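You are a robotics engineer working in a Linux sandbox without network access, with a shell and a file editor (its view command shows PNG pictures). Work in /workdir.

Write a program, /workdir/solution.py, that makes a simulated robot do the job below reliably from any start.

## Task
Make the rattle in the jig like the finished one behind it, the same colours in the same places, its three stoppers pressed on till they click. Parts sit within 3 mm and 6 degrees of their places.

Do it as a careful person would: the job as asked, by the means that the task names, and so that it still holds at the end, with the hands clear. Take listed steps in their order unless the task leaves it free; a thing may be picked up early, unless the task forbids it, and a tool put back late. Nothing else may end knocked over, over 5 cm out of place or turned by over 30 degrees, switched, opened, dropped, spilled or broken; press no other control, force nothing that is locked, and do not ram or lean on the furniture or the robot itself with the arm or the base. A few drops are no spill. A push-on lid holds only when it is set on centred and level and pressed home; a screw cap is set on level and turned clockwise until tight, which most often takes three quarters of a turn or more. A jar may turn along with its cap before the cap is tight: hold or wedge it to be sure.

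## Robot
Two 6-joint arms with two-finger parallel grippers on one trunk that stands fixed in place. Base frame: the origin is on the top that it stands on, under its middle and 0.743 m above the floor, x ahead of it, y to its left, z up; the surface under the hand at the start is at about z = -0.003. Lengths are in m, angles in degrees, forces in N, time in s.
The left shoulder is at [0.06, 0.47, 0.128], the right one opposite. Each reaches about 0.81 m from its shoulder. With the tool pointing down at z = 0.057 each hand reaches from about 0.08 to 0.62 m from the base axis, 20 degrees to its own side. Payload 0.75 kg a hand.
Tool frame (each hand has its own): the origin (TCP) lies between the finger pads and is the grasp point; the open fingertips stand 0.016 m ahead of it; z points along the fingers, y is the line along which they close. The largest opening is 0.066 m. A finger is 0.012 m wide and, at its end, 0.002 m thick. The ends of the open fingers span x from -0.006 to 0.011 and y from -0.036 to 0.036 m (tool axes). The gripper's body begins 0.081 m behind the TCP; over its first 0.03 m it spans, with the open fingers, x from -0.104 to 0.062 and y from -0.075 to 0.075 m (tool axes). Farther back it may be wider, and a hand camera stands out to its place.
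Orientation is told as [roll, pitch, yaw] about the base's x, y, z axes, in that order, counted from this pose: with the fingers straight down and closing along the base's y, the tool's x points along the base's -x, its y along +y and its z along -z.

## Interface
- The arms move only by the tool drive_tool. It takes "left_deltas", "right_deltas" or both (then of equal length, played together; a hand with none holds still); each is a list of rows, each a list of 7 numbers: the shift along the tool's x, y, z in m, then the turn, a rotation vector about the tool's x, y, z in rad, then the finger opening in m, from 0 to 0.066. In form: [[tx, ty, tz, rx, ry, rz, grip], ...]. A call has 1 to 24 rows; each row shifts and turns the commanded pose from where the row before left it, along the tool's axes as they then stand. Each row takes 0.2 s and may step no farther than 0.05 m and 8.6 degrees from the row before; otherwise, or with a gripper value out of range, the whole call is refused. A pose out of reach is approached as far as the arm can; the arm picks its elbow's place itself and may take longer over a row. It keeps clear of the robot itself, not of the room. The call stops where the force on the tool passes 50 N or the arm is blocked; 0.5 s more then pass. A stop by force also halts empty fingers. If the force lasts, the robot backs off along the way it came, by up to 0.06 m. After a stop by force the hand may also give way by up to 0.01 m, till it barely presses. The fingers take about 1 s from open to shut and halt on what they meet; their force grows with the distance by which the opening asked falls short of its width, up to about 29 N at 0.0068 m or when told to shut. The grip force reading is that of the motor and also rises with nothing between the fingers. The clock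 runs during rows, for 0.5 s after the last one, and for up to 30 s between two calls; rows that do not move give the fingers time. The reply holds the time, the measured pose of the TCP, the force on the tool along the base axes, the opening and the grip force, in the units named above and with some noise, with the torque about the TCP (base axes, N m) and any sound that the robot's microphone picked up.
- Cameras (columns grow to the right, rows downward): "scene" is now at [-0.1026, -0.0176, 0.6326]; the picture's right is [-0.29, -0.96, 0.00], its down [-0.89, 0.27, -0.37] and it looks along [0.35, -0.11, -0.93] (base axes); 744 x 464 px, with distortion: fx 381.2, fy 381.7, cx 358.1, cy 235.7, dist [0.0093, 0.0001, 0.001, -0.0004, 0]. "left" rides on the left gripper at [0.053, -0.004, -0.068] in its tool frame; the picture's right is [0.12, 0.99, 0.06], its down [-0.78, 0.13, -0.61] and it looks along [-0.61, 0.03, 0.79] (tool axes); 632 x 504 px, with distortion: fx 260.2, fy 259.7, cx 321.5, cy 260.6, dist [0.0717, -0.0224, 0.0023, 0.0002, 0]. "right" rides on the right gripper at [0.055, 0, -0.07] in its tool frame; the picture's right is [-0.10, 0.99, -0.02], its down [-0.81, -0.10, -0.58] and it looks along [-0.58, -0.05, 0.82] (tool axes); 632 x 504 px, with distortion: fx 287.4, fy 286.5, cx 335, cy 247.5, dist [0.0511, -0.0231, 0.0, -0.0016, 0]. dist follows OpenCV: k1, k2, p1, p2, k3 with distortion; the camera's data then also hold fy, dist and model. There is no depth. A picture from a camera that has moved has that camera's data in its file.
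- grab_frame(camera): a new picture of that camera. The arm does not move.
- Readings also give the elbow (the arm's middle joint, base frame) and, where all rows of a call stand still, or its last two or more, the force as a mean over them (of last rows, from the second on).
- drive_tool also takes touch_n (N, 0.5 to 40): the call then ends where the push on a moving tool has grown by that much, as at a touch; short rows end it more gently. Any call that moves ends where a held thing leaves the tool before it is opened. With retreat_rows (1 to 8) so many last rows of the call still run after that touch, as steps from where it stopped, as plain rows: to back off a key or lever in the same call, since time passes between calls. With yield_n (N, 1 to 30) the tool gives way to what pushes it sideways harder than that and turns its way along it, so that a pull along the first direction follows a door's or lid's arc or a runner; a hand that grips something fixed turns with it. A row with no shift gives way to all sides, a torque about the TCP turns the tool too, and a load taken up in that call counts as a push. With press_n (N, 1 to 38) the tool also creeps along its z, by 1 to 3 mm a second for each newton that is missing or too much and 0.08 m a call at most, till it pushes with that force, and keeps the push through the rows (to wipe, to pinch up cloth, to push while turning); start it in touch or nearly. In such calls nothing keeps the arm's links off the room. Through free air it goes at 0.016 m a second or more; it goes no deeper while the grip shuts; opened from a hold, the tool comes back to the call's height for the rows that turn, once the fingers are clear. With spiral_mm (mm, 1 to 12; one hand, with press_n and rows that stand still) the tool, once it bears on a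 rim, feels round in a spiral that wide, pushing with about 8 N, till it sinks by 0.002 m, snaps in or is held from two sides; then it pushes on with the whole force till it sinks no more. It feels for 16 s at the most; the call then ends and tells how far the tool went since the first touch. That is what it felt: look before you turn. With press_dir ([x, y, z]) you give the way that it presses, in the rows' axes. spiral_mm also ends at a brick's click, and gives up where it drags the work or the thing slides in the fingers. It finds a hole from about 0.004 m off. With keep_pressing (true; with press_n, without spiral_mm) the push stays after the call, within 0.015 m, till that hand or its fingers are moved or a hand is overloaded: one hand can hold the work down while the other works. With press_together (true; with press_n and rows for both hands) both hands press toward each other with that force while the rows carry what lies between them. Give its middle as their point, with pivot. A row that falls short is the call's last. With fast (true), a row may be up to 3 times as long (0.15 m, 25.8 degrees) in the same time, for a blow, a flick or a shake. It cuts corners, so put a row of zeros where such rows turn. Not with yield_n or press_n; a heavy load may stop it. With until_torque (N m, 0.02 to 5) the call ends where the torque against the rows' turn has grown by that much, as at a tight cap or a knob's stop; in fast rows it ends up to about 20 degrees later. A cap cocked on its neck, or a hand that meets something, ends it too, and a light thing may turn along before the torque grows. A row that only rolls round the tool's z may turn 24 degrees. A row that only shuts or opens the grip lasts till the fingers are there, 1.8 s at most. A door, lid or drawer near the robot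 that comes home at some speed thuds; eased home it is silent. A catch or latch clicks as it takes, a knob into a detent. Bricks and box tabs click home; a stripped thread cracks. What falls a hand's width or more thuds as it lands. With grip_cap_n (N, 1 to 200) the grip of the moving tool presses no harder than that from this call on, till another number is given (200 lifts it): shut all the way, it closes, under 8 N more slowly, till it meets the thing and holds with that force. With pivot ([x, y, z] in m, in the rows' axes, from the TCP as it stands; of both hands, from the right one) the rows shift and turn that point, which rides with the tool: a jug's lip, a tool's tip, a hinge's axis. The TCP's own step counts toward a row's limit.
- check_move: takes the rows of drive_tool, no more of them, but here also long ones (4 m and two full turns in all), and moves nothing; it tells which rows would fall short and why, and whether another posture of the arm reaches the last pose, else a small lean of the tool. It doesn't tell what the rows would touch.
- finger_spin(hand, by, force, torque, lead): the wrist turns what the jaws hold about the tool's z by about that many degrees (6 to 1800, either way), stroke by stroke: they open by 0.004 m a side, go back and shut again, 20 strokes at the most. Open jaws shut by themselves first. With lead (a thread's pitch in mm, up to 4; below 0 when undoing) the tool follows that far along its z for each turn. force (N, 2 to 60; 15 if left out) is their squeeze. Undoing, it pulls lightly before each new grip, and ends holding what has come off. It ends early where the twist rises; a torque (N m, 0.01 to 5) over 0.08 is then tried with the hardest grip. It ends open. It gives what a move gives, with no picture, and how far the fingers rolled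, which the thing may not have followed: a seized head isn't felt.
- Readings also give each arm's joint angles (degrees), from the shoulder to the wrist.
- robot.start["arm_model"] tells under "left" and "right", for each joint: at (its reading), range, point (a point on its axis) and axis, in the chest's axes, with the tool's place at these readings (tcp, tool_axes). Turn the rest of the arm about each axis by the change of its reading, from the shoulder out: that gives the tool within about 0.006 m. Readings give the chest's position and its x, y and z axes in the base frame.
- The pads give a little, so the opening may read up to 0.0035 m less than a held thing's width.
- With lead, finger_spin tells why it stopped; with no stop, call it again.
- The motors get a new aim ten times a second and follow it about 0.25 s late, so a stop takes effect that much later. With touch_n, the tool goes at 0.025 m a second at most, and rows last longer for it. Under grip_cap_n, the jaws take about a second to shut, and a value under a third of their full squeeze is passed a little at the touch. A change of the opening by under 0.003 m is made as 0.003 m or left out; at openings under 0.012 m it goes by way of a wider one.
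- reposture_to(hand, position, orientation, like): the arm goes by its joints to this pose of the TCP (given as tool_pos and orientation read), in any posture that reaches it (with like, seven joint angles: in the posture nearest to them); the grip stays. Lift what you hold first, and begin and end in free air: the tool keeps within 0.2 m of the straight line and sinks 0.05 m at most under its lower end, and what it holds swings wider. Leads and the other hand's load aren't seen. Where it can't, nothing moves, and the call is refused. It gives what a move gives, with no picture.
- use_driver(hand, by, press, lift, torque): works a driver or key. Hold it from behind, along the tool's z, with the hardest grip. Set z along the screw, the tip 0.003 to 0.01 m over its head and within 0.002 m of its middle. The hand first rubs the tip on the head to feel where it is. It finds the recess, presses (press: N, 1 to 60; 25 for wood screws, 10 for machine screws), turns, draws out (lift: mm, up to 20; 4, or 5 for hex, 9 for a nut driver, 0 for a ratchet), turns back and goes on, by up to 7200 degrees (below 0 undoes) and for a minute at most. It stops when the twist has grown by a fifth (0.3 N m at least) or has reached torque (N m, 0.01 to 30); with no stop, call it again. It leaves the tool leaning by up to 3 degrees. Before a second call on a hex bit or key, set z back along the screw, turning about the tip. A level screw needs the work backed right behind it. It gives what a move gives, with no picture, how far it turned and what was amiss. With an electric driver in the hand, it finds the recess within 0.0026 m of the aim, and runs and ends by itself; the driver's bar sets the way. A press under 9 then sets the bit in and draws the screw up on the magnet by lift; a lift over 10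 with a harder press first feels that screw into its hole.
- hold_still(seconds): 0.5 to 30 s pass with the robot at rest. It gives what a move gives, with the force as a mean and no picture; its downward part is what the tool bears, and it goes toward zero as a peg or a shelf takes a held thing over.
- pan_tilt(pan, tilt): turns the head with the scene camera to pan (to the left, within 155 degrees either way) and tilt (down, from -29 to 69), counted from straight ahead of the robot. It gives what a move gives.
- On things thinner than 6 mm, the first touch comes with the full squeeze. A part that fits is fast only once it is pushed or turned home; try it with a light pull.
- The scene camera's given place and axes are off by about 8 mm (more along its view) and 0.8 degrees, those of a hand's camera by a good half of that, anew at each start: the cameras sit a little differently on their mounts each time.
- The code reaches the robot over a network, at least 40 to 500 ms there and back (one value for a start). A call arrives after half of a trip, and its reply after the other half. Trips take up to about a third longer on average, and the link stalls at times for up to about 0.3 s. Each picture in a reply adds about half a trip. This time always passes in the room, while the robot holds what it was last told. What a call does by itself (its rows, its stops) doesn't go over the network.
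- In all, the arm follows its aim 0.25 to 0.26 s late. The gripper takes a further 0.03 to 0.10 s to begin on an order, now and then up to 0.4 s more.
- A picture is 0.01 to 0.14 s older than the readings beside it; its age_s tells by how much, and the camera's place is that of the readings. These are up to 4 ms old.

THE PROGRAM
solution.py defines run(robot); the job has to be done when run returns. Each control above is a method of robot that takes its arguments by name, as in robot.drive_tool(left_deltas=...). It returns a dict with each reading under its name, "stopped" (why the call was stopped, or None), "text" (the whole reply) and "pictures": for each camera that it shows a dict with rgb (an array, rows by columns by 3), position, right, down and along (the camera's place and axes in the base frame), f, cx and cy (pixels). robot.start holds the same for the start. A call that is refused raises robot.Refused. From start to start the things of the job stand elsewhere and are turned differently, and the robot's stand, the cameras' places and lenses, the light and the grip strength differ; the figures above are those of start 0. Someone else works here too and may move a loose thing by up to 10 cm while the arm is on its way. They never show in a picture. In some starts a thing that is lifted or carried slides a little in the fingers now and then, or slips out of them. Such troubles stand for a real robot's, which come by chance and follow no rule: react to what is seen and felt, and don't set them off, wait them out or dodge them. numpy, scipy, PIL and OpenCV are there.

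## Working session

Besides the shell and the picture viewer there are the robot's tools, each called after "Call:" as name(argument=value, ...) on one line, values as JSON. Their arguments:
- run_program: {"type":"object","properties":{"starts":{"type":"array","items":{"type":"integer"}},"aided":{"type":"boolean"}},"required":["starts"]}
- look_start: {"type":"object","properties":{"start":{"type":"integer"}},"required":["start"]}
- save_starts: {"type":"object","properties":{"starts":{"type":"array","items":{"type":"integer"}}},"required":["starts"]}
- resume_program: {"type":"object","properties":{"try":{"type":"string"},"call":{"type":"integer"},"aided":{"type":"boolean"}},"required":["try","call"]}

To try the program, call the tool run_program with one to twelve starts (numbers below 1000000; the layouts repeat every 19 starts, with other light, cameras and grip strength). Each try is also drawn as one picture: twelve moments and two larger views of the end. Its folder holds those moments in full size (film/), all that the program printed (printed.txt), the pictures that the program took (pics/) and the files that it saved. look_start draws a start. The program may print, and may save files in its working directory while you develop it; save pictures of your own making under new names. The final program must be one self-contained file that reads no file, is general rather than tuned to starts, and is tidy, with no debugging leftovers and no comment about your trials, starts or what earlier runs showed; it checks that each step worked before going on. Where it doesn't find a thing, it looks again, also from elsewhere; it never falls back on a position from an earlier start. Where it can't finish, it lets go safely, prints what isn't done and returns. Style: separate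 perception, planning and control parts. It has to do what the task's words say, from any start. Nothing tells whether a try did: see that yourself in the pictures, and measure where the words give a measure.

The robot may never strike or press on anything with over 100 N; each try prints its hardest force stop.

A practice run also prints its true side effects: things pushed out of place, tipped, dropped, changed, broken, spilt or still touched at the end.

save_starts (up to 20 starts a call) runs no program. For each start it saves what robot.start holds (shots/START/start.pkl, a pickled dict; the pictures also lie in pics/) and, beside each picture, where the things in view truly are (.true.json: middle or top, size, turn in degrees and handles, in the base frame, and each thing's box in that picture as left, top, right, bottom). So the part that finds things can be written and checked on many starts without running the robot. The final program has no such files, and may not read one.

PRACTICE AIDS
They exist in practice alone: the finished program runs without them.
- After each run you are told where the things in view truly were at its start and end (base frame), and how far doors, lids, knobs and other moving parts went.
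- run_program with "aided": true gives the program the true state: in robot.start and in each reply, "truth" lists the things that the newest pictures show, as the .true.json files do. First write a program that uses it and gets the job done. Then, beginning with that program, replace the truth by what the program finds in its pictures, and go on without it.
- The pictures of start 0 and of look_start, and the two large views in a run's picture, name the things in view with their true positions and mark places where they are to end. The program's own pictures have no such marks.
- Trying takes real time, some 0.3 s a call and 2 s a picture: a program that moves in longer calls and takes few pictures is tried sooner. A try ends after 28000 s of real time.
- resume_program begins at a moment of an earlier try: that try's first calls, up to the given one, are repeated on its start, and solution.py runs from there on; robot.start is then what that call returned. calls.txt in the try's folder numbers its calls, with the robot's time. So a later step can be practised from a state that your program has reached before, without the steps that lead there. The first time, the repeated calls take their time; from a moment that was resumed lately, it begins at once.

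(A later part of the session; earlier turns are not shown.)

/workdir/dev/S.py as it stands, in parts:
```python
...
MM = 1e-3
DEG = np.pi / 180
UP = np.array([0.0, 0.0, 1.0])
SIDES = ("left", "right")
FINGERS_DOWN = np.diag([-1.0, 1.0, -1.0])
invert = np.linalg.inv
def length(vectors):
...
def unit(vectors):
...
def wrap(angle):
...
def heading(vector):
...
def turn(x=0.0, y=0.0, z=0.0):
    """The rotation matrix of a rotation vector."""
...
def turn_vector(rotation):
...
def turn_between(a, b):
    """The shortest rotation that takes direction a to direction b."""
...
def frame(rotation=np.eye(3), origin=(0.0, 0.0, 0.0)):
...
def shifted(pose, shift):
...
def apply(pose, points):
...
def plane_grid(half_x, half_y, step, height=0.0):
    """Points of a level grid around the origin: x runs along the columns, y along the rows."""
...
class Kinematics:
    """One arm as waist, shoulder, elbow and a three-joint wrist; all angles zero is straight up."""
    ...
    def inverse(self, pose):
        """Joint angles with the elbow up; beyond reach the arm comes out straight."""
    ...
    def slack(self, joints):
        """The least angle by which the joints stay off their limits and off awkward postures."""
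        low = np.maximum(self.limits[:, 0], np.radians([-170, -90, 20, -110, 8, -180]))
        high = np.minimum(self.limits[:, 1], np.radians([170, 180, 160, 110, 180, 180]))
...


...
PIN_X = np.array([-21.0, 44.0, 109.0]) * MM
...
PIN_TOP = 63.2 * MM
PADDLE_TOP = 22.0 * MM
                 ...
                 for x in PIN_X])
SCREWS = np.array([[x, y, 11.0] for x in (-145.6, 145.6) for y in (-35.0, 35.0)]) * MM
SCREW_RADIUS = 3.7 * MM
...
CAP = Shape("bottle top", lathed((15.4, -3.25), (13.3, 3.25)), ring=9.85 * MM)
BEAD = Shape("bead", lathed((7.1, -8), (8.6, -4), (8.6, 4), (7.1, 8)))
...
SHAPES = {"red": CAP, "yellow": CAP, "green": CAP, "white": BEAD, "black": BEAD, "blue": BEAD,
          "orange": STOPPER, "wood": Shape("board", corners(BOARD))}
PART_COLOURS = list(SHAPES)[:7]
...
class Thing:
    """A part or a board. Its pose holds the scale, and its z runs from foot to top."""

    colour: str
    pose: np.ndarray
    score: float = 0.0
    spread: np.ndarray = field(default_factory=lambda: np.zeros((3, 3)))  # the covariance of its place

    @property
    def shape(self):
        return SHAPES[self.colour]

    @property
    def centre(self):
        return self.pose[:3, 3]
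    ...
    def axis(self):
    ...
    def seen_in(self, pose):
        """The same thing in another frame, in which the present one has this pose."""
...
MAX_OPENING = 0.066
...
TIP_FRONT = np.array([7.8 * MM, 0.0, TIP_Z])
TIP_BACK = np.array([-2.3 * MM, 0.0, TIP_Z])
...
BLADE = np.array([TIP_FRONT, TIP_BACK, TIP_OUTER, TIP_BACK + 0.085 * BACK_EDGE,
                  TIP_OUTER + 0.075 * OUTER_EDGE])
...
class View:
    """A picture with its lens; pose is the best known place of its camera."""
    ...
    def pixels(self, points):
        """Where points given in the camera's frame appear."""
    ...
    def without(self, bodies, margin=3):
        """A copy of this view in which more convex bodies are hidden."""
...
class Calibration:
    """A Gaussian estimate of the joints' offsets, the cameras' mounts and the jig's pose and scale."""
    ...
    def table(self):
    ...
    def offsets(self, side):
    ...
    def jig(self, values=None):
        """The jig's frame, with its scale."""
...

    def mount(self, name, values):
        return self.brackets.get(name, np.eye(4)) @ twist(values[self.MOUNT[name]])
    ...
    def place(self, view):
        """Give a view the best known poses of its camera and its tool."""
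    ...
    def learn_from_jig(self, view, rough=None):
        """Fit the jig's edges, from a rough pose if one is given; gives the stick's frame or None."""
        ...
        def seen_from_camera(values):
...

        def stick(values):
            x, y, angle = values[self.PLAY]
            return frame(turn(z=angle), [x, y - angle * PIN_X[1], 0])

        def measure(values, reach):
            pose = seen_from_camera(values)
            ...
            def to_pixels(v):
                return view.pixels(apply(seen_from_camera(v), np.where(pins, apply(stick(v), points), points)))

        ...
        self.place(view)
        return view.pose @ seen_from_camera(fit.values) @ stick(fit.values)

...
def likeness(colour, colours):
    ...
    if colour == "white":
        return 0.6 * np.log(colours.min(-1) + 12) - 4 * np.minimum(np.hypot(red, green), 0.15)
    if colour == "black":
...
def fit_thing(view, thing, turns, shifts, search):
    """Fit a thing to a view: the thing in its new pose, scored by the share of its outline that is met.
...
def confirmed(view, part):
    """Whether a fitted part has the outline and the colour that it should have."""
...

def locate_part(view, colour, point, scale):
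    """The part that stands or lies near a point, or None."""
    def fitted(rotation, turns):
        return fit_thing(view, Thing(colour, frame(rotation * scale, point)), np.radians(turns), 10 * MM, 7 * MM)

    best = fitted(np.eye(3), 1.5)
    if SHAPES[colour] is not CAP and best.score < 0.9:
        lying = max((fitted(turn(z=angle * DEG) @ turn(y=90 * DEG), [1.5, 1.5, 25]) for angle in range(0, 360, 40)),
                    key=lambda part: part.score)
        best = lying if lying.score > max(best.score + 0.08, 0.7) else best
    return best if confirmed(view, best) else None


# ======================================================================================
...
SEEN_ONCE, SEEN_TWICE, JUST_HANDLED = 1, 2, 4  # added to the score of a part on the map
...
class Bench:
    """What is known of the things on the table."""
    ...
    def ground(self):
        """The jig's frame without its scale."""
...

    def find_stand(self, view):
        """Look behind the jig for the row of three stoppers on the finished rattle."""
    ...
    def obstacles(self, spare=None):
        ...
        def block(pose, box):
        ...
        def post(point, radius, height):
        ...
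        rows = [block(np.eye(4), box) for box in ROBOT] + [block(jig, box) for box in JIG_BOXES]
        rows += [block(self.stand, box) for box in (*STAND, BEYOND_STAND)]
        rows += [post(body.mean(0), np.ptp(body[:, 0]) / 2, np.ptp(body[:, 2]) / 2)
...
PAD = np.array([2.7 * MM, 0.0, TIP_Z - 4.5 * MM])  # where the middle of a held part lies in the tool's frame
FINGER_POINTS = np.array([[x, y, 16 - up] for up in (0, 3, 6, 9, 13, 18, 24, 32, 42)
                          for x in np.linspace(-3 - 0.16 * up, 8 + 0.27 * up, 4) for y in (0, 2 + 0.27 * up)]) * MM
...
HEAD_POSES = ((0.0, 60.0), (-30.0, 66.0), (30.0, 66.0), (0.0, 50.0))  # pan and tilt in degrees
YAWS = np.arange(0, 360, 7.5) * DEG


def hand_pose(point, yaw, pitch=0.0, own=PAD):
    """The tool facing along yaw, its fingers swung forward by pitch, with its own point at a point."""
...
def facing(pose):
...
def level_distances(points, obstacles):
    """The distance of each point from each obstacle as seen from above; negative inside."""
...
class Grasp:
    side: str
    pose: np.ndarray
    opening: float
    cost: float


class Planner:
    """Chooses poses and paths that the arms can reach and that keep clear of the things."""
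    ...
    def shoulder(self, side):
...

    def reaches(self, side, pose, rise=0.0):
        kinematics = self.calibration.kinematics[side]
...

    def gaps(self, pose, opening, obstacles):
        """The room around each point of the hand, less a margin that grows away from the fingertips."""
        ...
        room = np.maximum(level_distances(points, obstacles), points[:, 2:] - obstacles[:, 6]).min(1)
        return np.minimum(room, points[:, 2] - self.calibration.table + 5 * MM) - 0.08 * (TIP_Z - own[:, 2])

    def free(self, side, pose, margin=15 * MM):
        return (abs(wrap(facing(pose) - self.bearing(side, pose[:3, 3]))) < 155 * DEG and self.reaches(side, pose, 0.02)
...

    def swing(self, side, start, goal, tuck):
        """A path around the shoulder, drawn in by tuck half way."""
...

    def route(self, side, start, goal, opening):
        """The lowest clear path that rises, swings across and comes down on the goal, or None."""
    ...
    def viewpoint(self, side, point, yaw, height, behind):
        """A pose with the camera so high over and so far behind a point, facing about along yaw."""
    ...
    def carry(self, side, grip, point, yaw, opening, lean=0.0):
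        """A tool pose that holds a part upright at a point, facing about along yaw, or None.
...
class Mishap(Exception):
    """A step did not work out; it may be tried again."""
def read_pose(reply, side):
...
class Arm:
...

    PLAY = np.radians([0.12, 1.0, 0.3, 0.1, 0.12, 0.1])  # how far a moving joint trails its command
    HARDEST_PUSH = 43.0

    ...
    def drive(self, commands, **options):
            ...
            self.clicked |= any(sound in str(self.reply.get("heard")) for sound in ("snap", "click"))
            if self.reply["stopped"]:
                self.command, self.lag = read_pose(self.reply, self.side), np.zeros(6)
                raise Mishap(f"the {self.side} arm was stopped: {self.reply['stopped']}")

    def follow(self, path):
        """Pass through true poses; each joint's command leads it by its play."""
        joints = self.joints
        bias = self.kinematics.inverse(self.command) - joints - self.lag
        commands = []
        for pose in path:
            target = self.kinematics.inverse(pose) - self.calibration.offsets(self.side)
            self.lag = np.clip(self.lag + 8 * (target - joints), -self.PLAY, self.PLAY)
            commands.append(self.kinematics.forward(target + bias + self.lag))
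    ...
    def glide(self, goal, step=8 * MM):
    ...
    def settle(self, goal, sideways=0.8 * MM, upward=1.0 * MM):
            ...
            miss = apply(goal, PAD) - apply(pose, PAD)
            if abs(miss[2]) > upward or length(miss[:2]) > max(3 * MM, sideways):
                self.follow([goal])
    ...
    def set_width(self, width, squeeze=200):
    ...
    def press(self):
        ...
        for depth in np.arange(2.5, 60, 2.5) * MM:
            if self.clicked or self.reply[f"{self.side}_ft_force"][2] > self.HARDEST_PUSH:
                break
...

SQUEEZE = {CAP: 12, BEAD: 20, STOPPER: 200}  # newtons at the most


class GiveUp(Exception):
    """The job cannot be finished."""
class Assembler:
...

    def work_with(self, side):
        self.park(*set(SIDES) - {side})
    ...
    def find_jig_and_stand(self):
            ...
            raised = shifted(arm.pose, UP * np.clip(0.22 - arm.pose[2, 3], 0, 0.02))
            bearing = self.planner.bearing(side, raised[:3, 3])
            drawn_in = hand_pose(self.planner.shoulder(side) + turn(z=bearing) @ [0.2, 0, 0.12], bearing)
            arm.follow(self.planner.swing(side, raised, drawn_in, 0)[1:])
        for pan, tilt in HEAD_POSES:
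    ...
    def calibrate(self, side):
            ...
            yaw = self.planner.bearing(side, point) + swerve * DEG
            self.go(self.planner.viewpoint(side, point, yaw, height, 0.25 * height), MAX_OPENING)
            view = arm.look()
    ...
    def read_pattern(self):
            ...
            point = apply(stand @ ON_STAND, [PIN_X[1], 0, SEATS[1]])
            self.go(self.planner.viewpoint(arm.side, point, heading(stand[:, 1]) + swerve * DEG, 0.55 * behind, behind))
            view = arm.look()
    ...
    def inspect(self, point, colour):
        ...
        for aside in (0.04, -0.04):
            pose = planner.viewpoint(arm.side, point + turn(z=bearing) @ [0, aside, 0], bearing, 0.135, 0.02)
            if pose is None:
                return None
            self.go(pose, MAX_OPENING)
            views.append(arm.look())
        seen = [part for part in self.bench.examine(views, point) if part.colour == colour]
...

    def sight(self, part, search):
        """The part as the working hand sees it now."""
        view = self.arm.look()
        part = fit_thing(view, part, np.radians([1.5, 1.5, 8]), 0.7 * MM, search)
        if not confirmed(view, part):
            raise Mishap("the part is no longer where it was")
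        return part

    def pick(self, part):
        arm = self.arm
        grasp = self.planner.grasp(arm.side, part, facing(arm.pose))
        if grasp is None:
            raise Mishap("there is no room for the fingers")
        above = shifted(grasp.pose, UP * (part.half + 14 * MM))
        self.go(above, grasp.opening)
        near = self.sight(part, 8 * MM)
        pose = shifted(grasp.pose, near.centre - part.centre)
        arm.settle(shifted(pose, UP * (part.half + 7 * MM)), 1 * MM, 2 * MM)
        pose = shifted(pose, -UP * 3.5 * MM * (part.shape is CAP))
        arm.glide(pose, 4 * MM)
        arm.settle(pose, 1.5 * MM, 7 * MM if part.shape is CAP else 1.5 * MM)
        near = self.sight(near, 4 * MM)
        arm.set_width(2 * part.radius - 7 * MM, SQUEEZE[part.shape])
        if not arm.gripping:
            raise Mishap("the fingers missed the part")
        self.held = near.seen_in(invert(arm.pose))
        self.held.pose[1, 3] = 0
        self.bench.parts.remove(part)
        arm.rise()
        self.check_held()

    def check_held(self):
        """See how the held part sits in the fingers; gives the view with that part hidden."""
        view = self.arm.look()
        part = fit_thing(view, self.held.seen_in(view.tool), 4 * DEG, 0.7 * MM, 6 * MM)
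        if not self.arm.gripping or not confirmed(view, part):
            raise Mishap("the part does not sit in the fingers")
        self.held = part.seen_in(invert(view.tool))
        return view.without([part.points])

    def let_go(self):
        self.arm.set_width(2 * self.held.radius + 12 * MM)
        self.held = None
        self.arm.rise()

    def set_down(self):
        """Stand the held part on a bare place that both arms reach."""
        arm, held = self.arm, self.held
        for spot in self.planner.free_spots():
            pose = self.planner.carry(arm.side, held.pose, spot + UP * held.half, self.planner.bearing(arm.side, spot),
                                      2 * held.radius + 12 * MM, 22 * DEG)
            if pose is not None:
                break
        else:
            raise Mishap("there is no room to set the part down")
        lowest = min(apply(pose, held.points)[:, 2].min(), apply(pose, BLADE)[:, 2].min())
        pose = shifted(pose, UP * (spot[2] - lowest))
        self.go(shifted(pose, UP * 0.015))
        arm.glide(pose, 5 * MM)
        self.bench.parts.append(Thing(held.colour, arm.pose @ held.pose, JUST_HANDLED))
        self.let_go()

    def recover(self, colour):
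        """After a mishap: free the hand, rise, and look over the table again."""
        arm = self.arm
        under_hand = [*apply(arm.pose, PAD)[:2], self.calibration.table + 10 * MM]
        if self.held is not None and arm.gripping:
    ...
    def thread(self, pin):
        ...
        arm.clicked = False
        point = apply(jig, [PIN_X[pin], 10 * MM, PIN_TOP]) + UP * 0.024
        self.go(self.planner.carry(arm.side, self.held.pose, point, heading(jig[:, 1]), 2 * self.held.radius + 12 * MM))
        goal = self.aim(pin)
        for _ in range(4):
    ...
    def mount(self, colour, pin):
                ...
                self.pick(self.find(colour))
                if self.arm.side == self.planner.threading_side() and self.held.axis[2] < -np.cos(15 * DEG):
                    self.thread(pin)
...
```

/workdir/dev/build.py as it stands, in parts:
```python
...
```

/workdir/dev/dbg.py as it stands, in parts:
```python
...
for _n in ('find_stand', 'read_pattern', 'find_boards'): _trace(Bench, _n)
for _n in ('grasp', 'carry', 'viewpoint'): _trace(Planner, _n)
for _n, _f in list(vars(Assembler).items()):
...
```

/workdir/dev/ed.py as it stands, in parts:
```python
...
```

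```bash
cd /workdir/dev && python3 - <<'E'
from ed import *
sub('10','[-170, -90, 20, -110, 8, -180]','[-170, -90, 15, -110, 8, -180]')
sub('20','''SCREWS =''','''REST = np.array([-66 * MM, 0, PADDLE_TOP])  # a bottle top that lies here overhangs the handle on both sides
SCREWS =''')
sub('34','''        return 0.6 * np.log(colours.min(-1) + 12) - 4 * np.minimum(np.hypot(red, green), 0.15)''','''        return (0.6 * np.log(colours.min(-1) + 12) - 1.6) * np.clip(1.7 - 10 * np.hypot(red, green), 0, 1)''')
between('34','def locate_part',None,'''def locate_part(view, colour, point, scale):
    """The part that stands or lies near a point, or None."""
    def fitted(rotation, turns):
        return fit_thing(view, Thing(colour, frame(rotation * scale, point)), np.radians(turns), 10 * MM, 7 * MM)

    best = fitted(np.eye(3), 1.5)
    if best.score < 0.9:
        tilt, turns = (18, 6) if SHAPES[colour] is CAP else (90, [1.5, 1.5, 25])
        others = [fitted(turn(z=angle * DEG) @ turn(y=tilt * DEG), turns) for angle in range(0, 360, 40)]
        other = max(others + [fitted(turn(y=np.pi), 1.5)] * (SHAPES[colour] is not BEAD), key=lambda part: part.score)
        best = other if other.score > max(best.score + 0.08, 0.7) else best
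    return best if confirmed(view, best) else None
''')
sub('32','''    def mount(self, name, values):''','''    def stick(self, play=None):
        """The stick's frame within the jig's."""
        x, y, angle = self.play if play is None else play
        return frame(turn(z=angle), [x, y - angle * PIN_X[1], 0])

    def mount(self, name, values):''')
sub('32','''        def stick(values):
            x, y, angle = values[self.PLAY]
            return frame(turn(z=angle), [x, y - angle * PIN_X[1], 0])

''','')
sub('32','''                return view.pixels(apply(seen_from_camera(v), np.where(pins, apply(stick(v), points), points)))''','''                moved = np.where(pins, apply(self.stick(v[self.PLAY]), points), points)
                return view.pixels(apply(seen_from_camera(v), moved))''')
sub('32','@ stick(fit.values)','@ self.stick()')
sub('36','''    def find_stand(self, view):''','''    @property
    def rest(self):
        """The frame of the place on the handle where a bottle top changes hands."""
        return self.calibration.jig() @ self.calibration.stick() @ frame(origin=REST)

    def find_stand(self, view):''')
sub('36','''        rows += [block(self.stand, box)''','''        rows += [post(arm.shoulder, 0.045, 0.17) for arm in self.calibration.kinematics.values()]
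        rows += [block(self.stand, box)''')
between('40','PAD = ','FINGER_POINTS','''TIP = (TIP_FRONT + TIP_BACK) / 2
PAD = TIP - 4.5 * MM * UP  # where the middle of a held part lies in the tool's frame
''')
sub('40','''YAWS = np.arange(0, 360, 7.5) * DEG
''','''SWERVES = np.radians(sorted(np.arange(-180, 180, 7.5), key=abs))
PITCHES = np.radians([0, -8, 8, -15, 15, -22, 22, -28, 28, -34, 34])
''')
sub('40','''    side: str
    pose: np.ndarray
    opening: float
    cost: float
''','''    pose: np.ndarray
    opening: float
    cost: float
    pinch: bool  # the fingertips cannot get under the rim of a bottle top
''')
between('40','    def reaches','    def gaps','''    def outward(self, side, point, angle):
        """The rotation that swings the fingers away from the shoulder."""
        return turn(*angle * np.cross(turn(z=self.bearing(side, point))[:, 0], UP))

    def reaches(self, side, pose, rise=0.0):
        kinematics = self.calibration.kinematics[side]
        wrist = apply(pose, -kinematics.links[2] * UP)
        return (length((wrist - kinematics.shoulder)[:2]) > 0.13
                and abs(wrap(facing(pose) - self.bearing(side, wrist))) < 155 * DEG
                and all(kinematics.slack(kinematics.inverse(shifted(pose, UP * up)) - self.calibration.offsets(side)) > 0
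                        for up in {0.0, rise}))

''')
sub('40','points[:, 2] - self.calibration.table + 5 * MM)','points[:, 2] - self.calibration.table)')
between('40','    def free(','    def swing','''    def free(self, side, pose):
        return self.reaches(side, pose, 0.02) and self.gaps(pose, MAX_OPENING, self.bench.obstacles()).min() > 15 * MM

''')
between('40','    def route',None,'''    def hop(self, side, start, goal, opening):
        """The lowest clear path that rises, swings across and comes down on the goal, or None."""
        obstacles = self.bench.obstacles()

        def clear(pose):
            return self.reaches(side, pose) and all(
                self.gaps(shifted(pose, -20 * MM * UP), width, obstacles).min() > 0
                and self.gaps(pose, width, obstacles)[:len(FINGER_POINTS)].min() > 20 * MM for width in (0.0, opening))

        for height, tuck in itertools.product(self.calibration.table + np.arange(0.06, 0.27, 0.015), (0, 0.06, 0.14)):
            first, last = (shifted(pose, UP * max(height - pose[2, 3], 0)) for pose in (start, goal))
            path = self.swing(side, first, last, tuck)
            if all(clear(pose) for pose in path[:0:-1]):
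                return path + [goal]
        return None

    def drawn_in(self, side, bearing, radius=0.2):
        return hand_pose(self.shoulder(side) + turn(z=bearing) @ [radius, 0, 0.1], bearing)

    def route(self, side, start, goal, opening):
        """A clear path, if need be by way of poses near the shoulder, or None."""
        hubs = [self.drawn_in(side, self.bearing(side, pose[:3, 3])) for pose in (start, goal)]
        for stops in ([], hubs[:1], hubs[1:], hubs):
            legs = [self.hop(side, *ends, opening) for ends in zip([start, *stops], [*stops, goal])]
            if all(legs):
                return sum(legs, [])
        return None

    def parkings(self, side):
        inward = -np.sign(self.shoulder(side)[1])
        poses = (self.drawn_in(side, inward * bearing) for bearing in np.radians([0, 15, -15, 30, -30, 45, 60, 75, 90]))
        return (pose for pose in poses if self.free(side, pose))

    def viewpoints(self, side, point, yaw, height, behind):
        """Poses with the camera so high over and so far behind a point, facing about along yaw."""
        camera = self.calibration.brackets[side][:3, 3]
        choices = itertools.product(np.arange(-180, 180, 15) * DEG, np.arange(-16, 50, 8) * DEG, (0, 0.03, 0.07))
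        for swerve, lean, rise in sorted(choices, key=lambda c: abs(c[0]) + 3 * abs(c[1]) + 20 * c[2]):
            leaning = self.outward(side, point, lean) @ turn(z=yaw + swerve)
            sight, rotation = leaning @ [behind, 0, -height - rise], leaning @ FINGERS_DOWN
            pose = frame(rotation, point + sight * (height + rise) / min(sight[2], -0.01) - rotation @ camera)
            if self.free(side, pose):
                yield pose

    def threading_side(self):
        middle = apply(self.calibration.jig(), [PIN_X[1], 0, 0])
        return min(SIDES, key=lambda side: length(middle - self.shoulder(side)))

    def on_rest(self, point):
        return (abs(apply(invert(self.bench.rest), point) - 3 * MM * UP) < [0.02, 0.012, 0.008]).all()

    def side_for(self, point, now=None):
        """The arm that takes a part at a point: the threading one if it reaches it."""
        side = self.threading_side()
        reach = {name: length((point - self.shoulder(name))[:2]) - 0.02 * (name == now) for name in SIDES}
        near = reach[side] < (0.58 if now in (None, side) else 0.55)
        return side if near or self.on_rest(point) else min(reach, key=reach.get)

    def grip_point(self, part):
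        """A part's middle; on the handle the fingers must close about the handle's middle."""
        if not self.on_rest(part.centre):
            return part.centre
        return apply(self.bench.rest, apply(invert(self.bench.rest), part.centre) * [1, 0, 1])

    def grasps(self, side, part, yaw_now):
        """The ways for one hand to take a part across its axis, its top toward the palm, the best first."""
        point, obstacles, grasps = self.grip_point(part), self.bench.obstacles(part), []
        bearing = self.bearing(side, point)
        depths = [(8 * MM, False), (part.half, True)] if part.shape is CAP else [(4.5 * MM, False)]
        ahead = heading(part.axis) if abs(part.axis[2]) < 0.98 else heading(self.bench.rest[:, 0])
        for yaw, pitch, (depth, pinch) in itertools.product(ahead + SWERVES, PITCHES, depths):
            pose = hand_pose(point, yaw, pitch, TIP - depth * UP)
            _, across, along = part.axis @ pose[:3, :3]
            if abs(across) > 0.1 or not self.reaches(side, pose, 0.06):
                continue
            tilt = np.arccos(np.clip(abs(along) if part.shape is BEAD else -along, -1, 1))
            tested = shifted(pose, UP * (0 if depth > 6 * MM else 3 * MM))
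            shut = self.gaps(tested, 2 * part.radius, obstacles)
            for slack in (14 * MM, 8 * MM):
                gaps = np.minimum(shut, self.gaps(tested, 2 * part.radius + slack, obstacles))
                cost = (np.exp(-gaps / (2.5 * MM)).sum() / 3 - 60 * slack + 8 * tilt + 100 * pinch
                        + 0.1 * abs(wrap(yaw - bearing)) + 0.3 * abs(wrap(yaw - yaw_now)))
                opening = 2 * (part.radius + length(point - part.centre)) + slack
                grasps += [Grasp(pose, opening, cost, pinch)] * int(gaps.min() > 0)
        return sorted(grasps, key=lambda grasp: grasp.cost)

    def carries(self, side, held, point, yaw, lean):
        """Tool poses that hold a part with its foot at a point, facing about along yaw.

        The part is as upright as the hand's room and reach allow, and leans by no more than is given.
        """
        righting = turn_vector(turn_between(FINGERS_DOWN @ held.axis, UP))
        obstacles = self.bench.obstacles()
        for angle, swerve in sorted(itertools.product(np.linspace(0, lean, int(lean / (6 * DEG)) + 3), SWERVES),
                                    key=lambda choice: 15 * choice[0] + abs(choice[1])):
            eased = turn(*unit(righting) * max(length(righting) - angle, 0))
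            for rotation in (turn(z=yaw + swerve) @ eased,
                             self.outward(side, point, min(angle, 30 * DEG)) @ turn(z=yaw + swerve) @ turn(*righting)):
                pose = frame(rotation @ FINGERS_DOWN, point) @ frame(origin=-held.centre)
                pose = shifted(pose, UP * max(point[2] - apply(pose, held.points)[:, 2].min(),
                                              self.calibration.table - apply(pose, BLADE)[:, 2].min()))
                if self.reaches(side, pose, 0.025) and all(
                        self.gaps(shifted(pose, UP * 2 * MM), 2 * held.radius + slack, obstacles).min() > 0
                        for slack in (0, 12 * MM)):
                    yield pose
                    break

    def free_spots(self, sides):
        """Bare places on the table within easy reach of these arms, the best first."""
        points = (plane_grid(0.3, 0.6, 0.02) + [0.25, 0, self.calibration.table]).reshape(-1, 3)
        obstacles = self.bench.obstacles()
        room = level_distances(points, obstacles)
        reach = np.max([length((points - self.shoulder(side))[:, :2]) for side in sides], 0)
        away = length(points - self.bench.ground[:3, 3])
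        merit = np.minimum(room - np.clip(obstacles[:, 6], 0, 0.08), 0.07).min(1) - 0.1 * abs(reach - 0.38) - 0.1 * away
        return [points[k] for k in np.argsort(-merit) if room[k].min() > 0.03 and 0.22 < reach[k] < 0.55 and away[k] < 0.35]
''')
sub('50','''    PLAY = np.radians([0.12, 1.0, 0.3, 0.1, 0.12, 0.1])  # how far a moving joint trails its command
''','''    PLAY = np.radians([0.12, 0.27, 0.32, 0.1, 0.14, 0.1])  # how far a moving joint trails its command
    PLAY_BY_REACH = np.radians([0, 1.55, 0, 0, 0, 0])
''')
sub('50','''    @property
    def joints(self):''','''    @property
    def push(self):
        return self.reply[f"{self.side}_ft_force"][2]

    @property
    def joints(self):''')
sub('50','self.clicked or self.reply[f"{self.side}_ft_force"][2] >','self.clicked or self.push >')
sub('50','''            if self.reply["stopped"]:
                self.command, self.lag = read_pose(self.reply, self.side), np.zeros(6)
                raise Mishap(f"the {self.side} arm was stopped: {self.reply['stopped']}")''','''            trouble = self.reply["stopped"] or next((key for key in self.reply if "out of reach" in key), None)
            if trouble:
                self.command, self.lag = read_pose(self.reply, self.side), np.zeros(6)
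                raise Mishap(trouble)''')
sub('50','''        bias = self.kinematics.inverse(self.command) - joints - self.lag
''','''        bias = np.clip(wrap(self.kinematics.inverse(self.command) - joints - self.lag), -4 * DEG, 4 * DEG)
''')
sub('50','''            self.lag = np.clip(self.lag + 8 * (target - joints), -self.PLAY, self.PLAY)''','''            play = self.PLAY + self.PLAY_BY_REACH * length((pose[:3, 3] - self.kinematics.shoulder)[:2])
            self.lag = np.clip(self.lag + 8 * (target - joints), -play, play)''')
sub('50','''            if abs(miss[2]) > upward or''','''            if miss[2] < 0 and self.push > 15:
                break
            if abs(miss[2]) > upward or''')
between('60','    def go(','    def work_with','''    def go(self, poses, width=None):
        """Take the working arm to the first of these poses to which there is a clear path."""
        arm = self.arm
        width = arm.width if width is None else width
        for pose in itertools.islice(poses, 6):
            path = self.planner.route(arm.side, arm.pose, pose, max(width, arm.opening))
            if path is not None:
                self.parked.discard(arm.side)
                arm.width = min(width, MAX_OPENING)
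                arm.follow(path)
                return pose
        raise NoWay(f"the {arm.side} arm has no clear way")

    def park(self, *sides):
        for side in sorted(set(sides) - self.parked):
            self.arm = self.arms[side]
            self.go(self.planner.parkings(side))
            self.parked.add(side)

''')
sub('60','''class GiveUp''','''class NoWay(Mishap):
    """The arm cannot get to a place."""


class GiveUp''')
sub('60','''            bearing = self.planner.bearing(side, raised[:3, 3])
            drawn_in = hand_pose(self.planner.shoulder(side) + turn(z=bearing) @ [0.2, 0, 0.12], bearing)
''','''            drawn_in = self.planner.drawn_in(side, self.planner.bearing(side, raised[:3, 3]))
''')
sub('60','viewpoint(side, point, yaw, height','viewpoints(side, point, yaw, height')
sub('60','viewpoint(arm.side, point, heading','viewpoints(arm.side, point, heading')
sub('60','''            pose = planner.viewpoint(arm.side, point + turn(z=bearing) @ [0, aside, 0], bearing, 0.135, 0.02)
            if pose is None:
                return None
            self.go(pose, MAX_OPENING)
''','''            try:
                self.go(planner.viewpoints(arm.side, point + turn(z=bearing) @ [0, aside, 0], bearing, 0.135, 0.02),
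                        MAX_OPENING)
            except NoWay:
                return None
''')
between('60','    def sight','    def check_held','''    def sight(self, part, search):
        """The part as the working hand sees it now."""
        view = self.arm.look()
        if self.planner.on_rest(part.centre):
            self.calibration.learn_from_jig(view.without([part.points], 10))
        part = fit_thing(view, part, np.radians([1.5, 1.5, 8]), 0.7 * MM, search)
        if not confirmed(view, part):
            raise Mishap("the part is no longer where it was")
        return part

    def approach(self, part):
        """Bring the open fingers over a part; gives the grasp that they are set for."""
        for grasp in self.planner.grasps(self.arm.side, part, facing(self.arm.pose))[:16:2]:
            try:
                self.go([shifted(grasp.pose, UP * 22 * MM)], grasp.opening)
                return grasp
            except NoWay:
                continue
        raise Mishap("there is no room for the fingers")

    def pick(self, part):
        arm, planner = self.arm, self.planner
        grasp = self.approach(part)
        near = self.sight(part, 8 * MM)
        pose = shifted(grasp.pose, planner.grip_point(near) - planner.grip_point(part))
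        arm.settle(shifted(pose, UP * 15 * MM), 1 * MM, 3 * MM)
        arm.glide(shifted(pose, -UP * 12 * MM * grasp.pinch), 4 * MM)
        if not grasp.pinch:
            arm.settle(pose, 1.2 * MM, 1.8 * MM)
        near = self.sight(near, 4 * MM)
        for squeeze in PINCH if grasp.pinch else [SQUEEZE[part.shape]]:
            arm.set_width(2 * part.radius - 7 * MM, squeeze)
        if not arm.gripping or arm.opening > 2 * part.radius + 4 * MM:
            raise Mishap("the fingers missed the part")
        held = near.seen_in(invert(arm.pose))
        held.pose[1, 3] = 0
        if held.shape is BEAD and held.axis[2] > 0:
            held.pose = held.pose @ frame(turn(y=np.pi))
        self.held = held
        self.bench.parts.remove(part)
        arm.rise(0.04 if grasp.pinch else 0.03)
        self.check_held()

''')
sub('60','''STOPPER: 200}  # newtons at the most
''','''STOPPER: 20}  # newtons at the most
PINCH = (200, 4)  # hard, to shut against the table's friction, then light, lest the cone be squeezed out
''')
between('60','    def let_go','    def recover','''    def let_go(self):
        self.arm.set_width(2 * self.held.radius + 12 * MM)
        self.held = None
        self.arm.rise(0.025)

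    def lay(self, poses):
        """Lay the held part down with the hand in one of these poses."""
        arm = self.arm
        above = self.go(shifted(pose, UP * 0.02) for pose in poses)
        arm.settle(shifted(above, -UP * 0.012), 1.5 * MM, 3 * MM)
        arm.glide(shifted(above, -UP * 0.02), 4 * MM)
        self.bench.parts.append(Thing(self.held.colour, arm.pose @ self.held.pose, JUST_HANDLED))
        self.let_go()

    def set_down(self):
        """Leave the held part upright for the threading hand: a bottle top on the handle, else on the table."""
        planner, side, held, rest = self.planner, self.arm.side, self.held, self.bench.rest
        if held.shape is CAP and held.axis[2] < -np.cos(40 * DEG):
            along = rest[:3, 0] * np.sign(rest[:3, 0] @ (rest[:3, 3] - planner.shoulder(side)))
            self.lay(planner.carries(side, held, rest[:3, 3] + UP * MM, heading(along), 20 * DEG))
        else:
            spots = planner.free_spots({side, planner.threading_side()})[:12:3]
            self.lay(pose for lean in (30 * DEG, 130 * DEG) for spot in spots
                     for pose in planner.carries(side, held, spot, planner.bearing(side, spot), lean))

''')
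sub('60','''        point = apply(jig, [PIN_X[pin], 10 * MM, PIN_TOP]) + UP * 0.024
        self.go(self.planner.carry(arm.side, self.held.pose, point, heading(jig[:, 1]), 2 * self.held.radius + 12 * MM))
''','''        point = apply(jig, [PIN_X[pin], 8 * MM, PIN_TOP]) + UP * 0.018
        self.go(self.planner.carries(arm.side, self.held, point, heading(jig[:, 1]), 4 * DEG))
''')
sub('60','-np.cos(15 * DEG)','-np.cos(26 * DEG)')
E
sed -i "s/for _n in ('grasp', 'carry', 'viewpoint'): _trace(Planner, _n)//" dbg.py
cat > t14.py <<'E'
# dry-run the planner on the true layouts (optionally perturbed)
from vis import *
import pickle,sys,time
np.set_printoptions(linewidth=200,suppress=True,precision=0)
lay=pickle.load(open('layouts.pkl','rb'))
def setup(n,rng=None):
    L=lay[n]; st=pickle.load(open(f'../shots/{n}/start.pkl','rb')); g=lambda nm:[t for t in L if t['name']==nm][0]
    kin={s:Kinematics(st['arm_model'][s],st['chest position']) for s in SIDES}
    cal=Calibration(kin,{s:invert(rp(st,s))@View(s,st['pictures'][s]).nominal for s in SIDES}); b=Bench(cal); P=Planner(b)
    k=g('rattle stick'); s=k['size'][0]/.27; z=g('bead board')['foot_top_z'][0]; cal.state[30:35]=*k['centre'][:2],z,k['yaw']*DEG,s
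    b.stand_from_jig=frame(origin=apply(invert(b.ground),g('finished rattle')['centre'])*[1,1,0])
    for t in L:
        c='orange' if t['name']=='stopper' else t['name'].split()[0]
        if 'board' in t['name']: b.boards.append(Thing('wood',frame(turn(z=t['yaw']*DEG)*s,[*t['centre'][:2],z])))
        elif c in PART_COLOURS:
            h=min([8,18.1,20,24.3] if SHAPES[c] is not CAP else [24.3],key=lambda h:abs(z+h*s*MM-t['centre'][2]))
            b.parts.append(Thing(c,frame(turn(z=t['yaw']*DEG)@turn(x=t.get('tilt',0)*DEG)*s,[*t['centre'][:2],z+h*s*MM]),2.5))
    return cal,b,P
for n in map(int,sys.argv[1:]):
    cal,b,P=setup(n); th=P.threading_side(); t0=time.time(); at={s:next(P.parkings(s)) for s in SIDES}; msg=[]
    def go(side,poses,w,tag):
        for k,pose in enumerate(itertools.islice(poses,8)):
            path=P.route(side,at[side],pose,w)
            if path: 
                at[side]=pose; tl=np.degrees(np.arccos(min(1,-pose[2,2])))
                if k or (tl>1 and 'view' not in tag): msg.append(f'{tag}:k{k},t{tl:.0f}')
                return pose
        msg.append(f'**{tag}**')
    order=[('red','green','yellow'),('white','black','blue'),('yellow','red','green'),('orange',)*3]
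    for layer,pin in itertools.product(range(4),range(3)):
        c=order[layer][pin]; part=[p for p in b.parts if p.colour==c][0]
        for it in range(3):
            side=P.side_for(part.centre); br=P.bearing(side,part.centre); tag=f'{c[:3]}{layer}{side[0]}'
            for a in (.04,-.04): go(side,P.viewpoints(side,part.centre+turn(z=br)@[0,a,0],br,.135,.02),.066,tag+'view')
            G=P.grasps(side,part,facing(at[side]))[:16:2]
            if G and G[0].pinch: msg.append('PINCH')
            pose=go(side,[shifted(g.pose,UP*.022) for g in G],.066,tag+'grasp'); b.parts.remove(part)
            if pose is None: break
            held=part.seen_in(invert(shifted(pose,-UP*.022)))
            if held.shape is BEAD and held.axis[2]>0: held.pose=held.pose@frame(turn(y=np.pi))
            if side==th and held.axis[2]<-np.cos(26*DEG):
                go(side,P.carries(side,held,apply(cal.jig(),[PIN_X[pin],.008,PIN_TOP])+UP*.018,heading(cal.jig()[:,1]),4*DEG),.03,tag+'thread'); go(side,P.parkings(side),.04,'park'); break
            rest=b.rest
            if held.shape is CAP: poses=P.carries(side,held,rest[:3,3]+UP*MM,heading(rest[:3,0]*np.sign(rest[:3,0]@(rest[:3,3]-P.shoulder(side)))),20*DEG)
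            else: poses=(p for lean in (30*DEG,130*DEG) for spot in P.free_spots({side,th})[:12:3] for p in P.carries(side,held,spot,P.bearing(side,spot),lean))
            pose=go(side,(shifted(p,UP*.02) for p in poses),.03,tag+'lay'); go(side,P.parkings(side),.04,'park')
            if pose is None: break
            p=held.seen_in(shifted(pose,-UP*.02))
            if p.axis[2]<.99: msg.append(f'lean{np.degrees(np.arccos(p.axis[2])):.0f}@{p.centre[:2]*1e3}')
            part=Thing(c,frame(np.eye(3)*cal.scale,[*p.centre[:2],(rest[2,3] if held.shape is CAP else cal.table)+p.half])); b.parts.append(part)
        cal.filled[pin]+=1
    print(n,f'{time.time()-t0:.0f}s',*msg)
E
python3 build.py; (python3 t14.py 0 1 2 3 4 5 6 7 8 > /tmp/a.txt 2>&1 &  python3 t14.py 9 10 11 12 13 14 15 16 17 18 > /tmp/b.txt 2>&1; wait); cat /tmp/a.txt /tmp/b.txt
```

```text
1615 lines
0 10s whi1rgrasp:k0,t8 whi1rthread:k0,t8 bla1rgrasp:k0,t15 bla1rthread:k0,t15
1 10s whi1rgrasp:k0,t22 whi1rlay:k0,t38 lean30@[  70. -180.] ora3rgrasp:k0,t8 ora3rthread:k0,t8
2 9s
3 10s
4 9s whi1rgrasp:k0,t8 whi1rthread:k0,t8
5 10s red0llay:k0,t8 gre0llay:k0,t8 yel0llay:k0,t8 yel2llay:k0,t8 red2llay:k0,t8 gre2llay:k0,t8
6 13s bla1rgrasp:k0,t8 bla1rthread:k0,t8 ora3rgrasp:k0,t8 ora3rthread:k0,t8
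7 11s yel0lgrasp:k0,t22 yel0llay:k0,t22
8 12s bla1rgrasp:k0,t15 bla1rthread:k0,t15
9 9s
10 11s
11 10s
12 10s whi1rgrasp:k0,t15 whi1rthread:k0,t15
13 8s red0rgrasp:k0,t8 red0rthread:k0,t8 gre0rgrasp:k0,t8 gre0rthread:k0,t8 yel0rgrasp:k0,t8 yel0rthread:k0,t8 yel2rgrasp:k0,t8 yel2rthread:k0,t8 red2rgrasp:k0,t8 red2rthread:k0,t8 gre2rgrasp:k0,t8 gre2rthread:k0,t8
14 10s
15 11s
16 11s red0lgrasp:k0,t22 red0llay:k0,t22 whi1rgrasp:k0,t8 whi1rthread:k0,t8 bla1rgrasp:k0,t34 bla1rlay:k0,t41 lean15@[ 150. -140.] blu1rgrasp:k0,t22 blu1rthread:k0,t22
17 13s
18 12s
```

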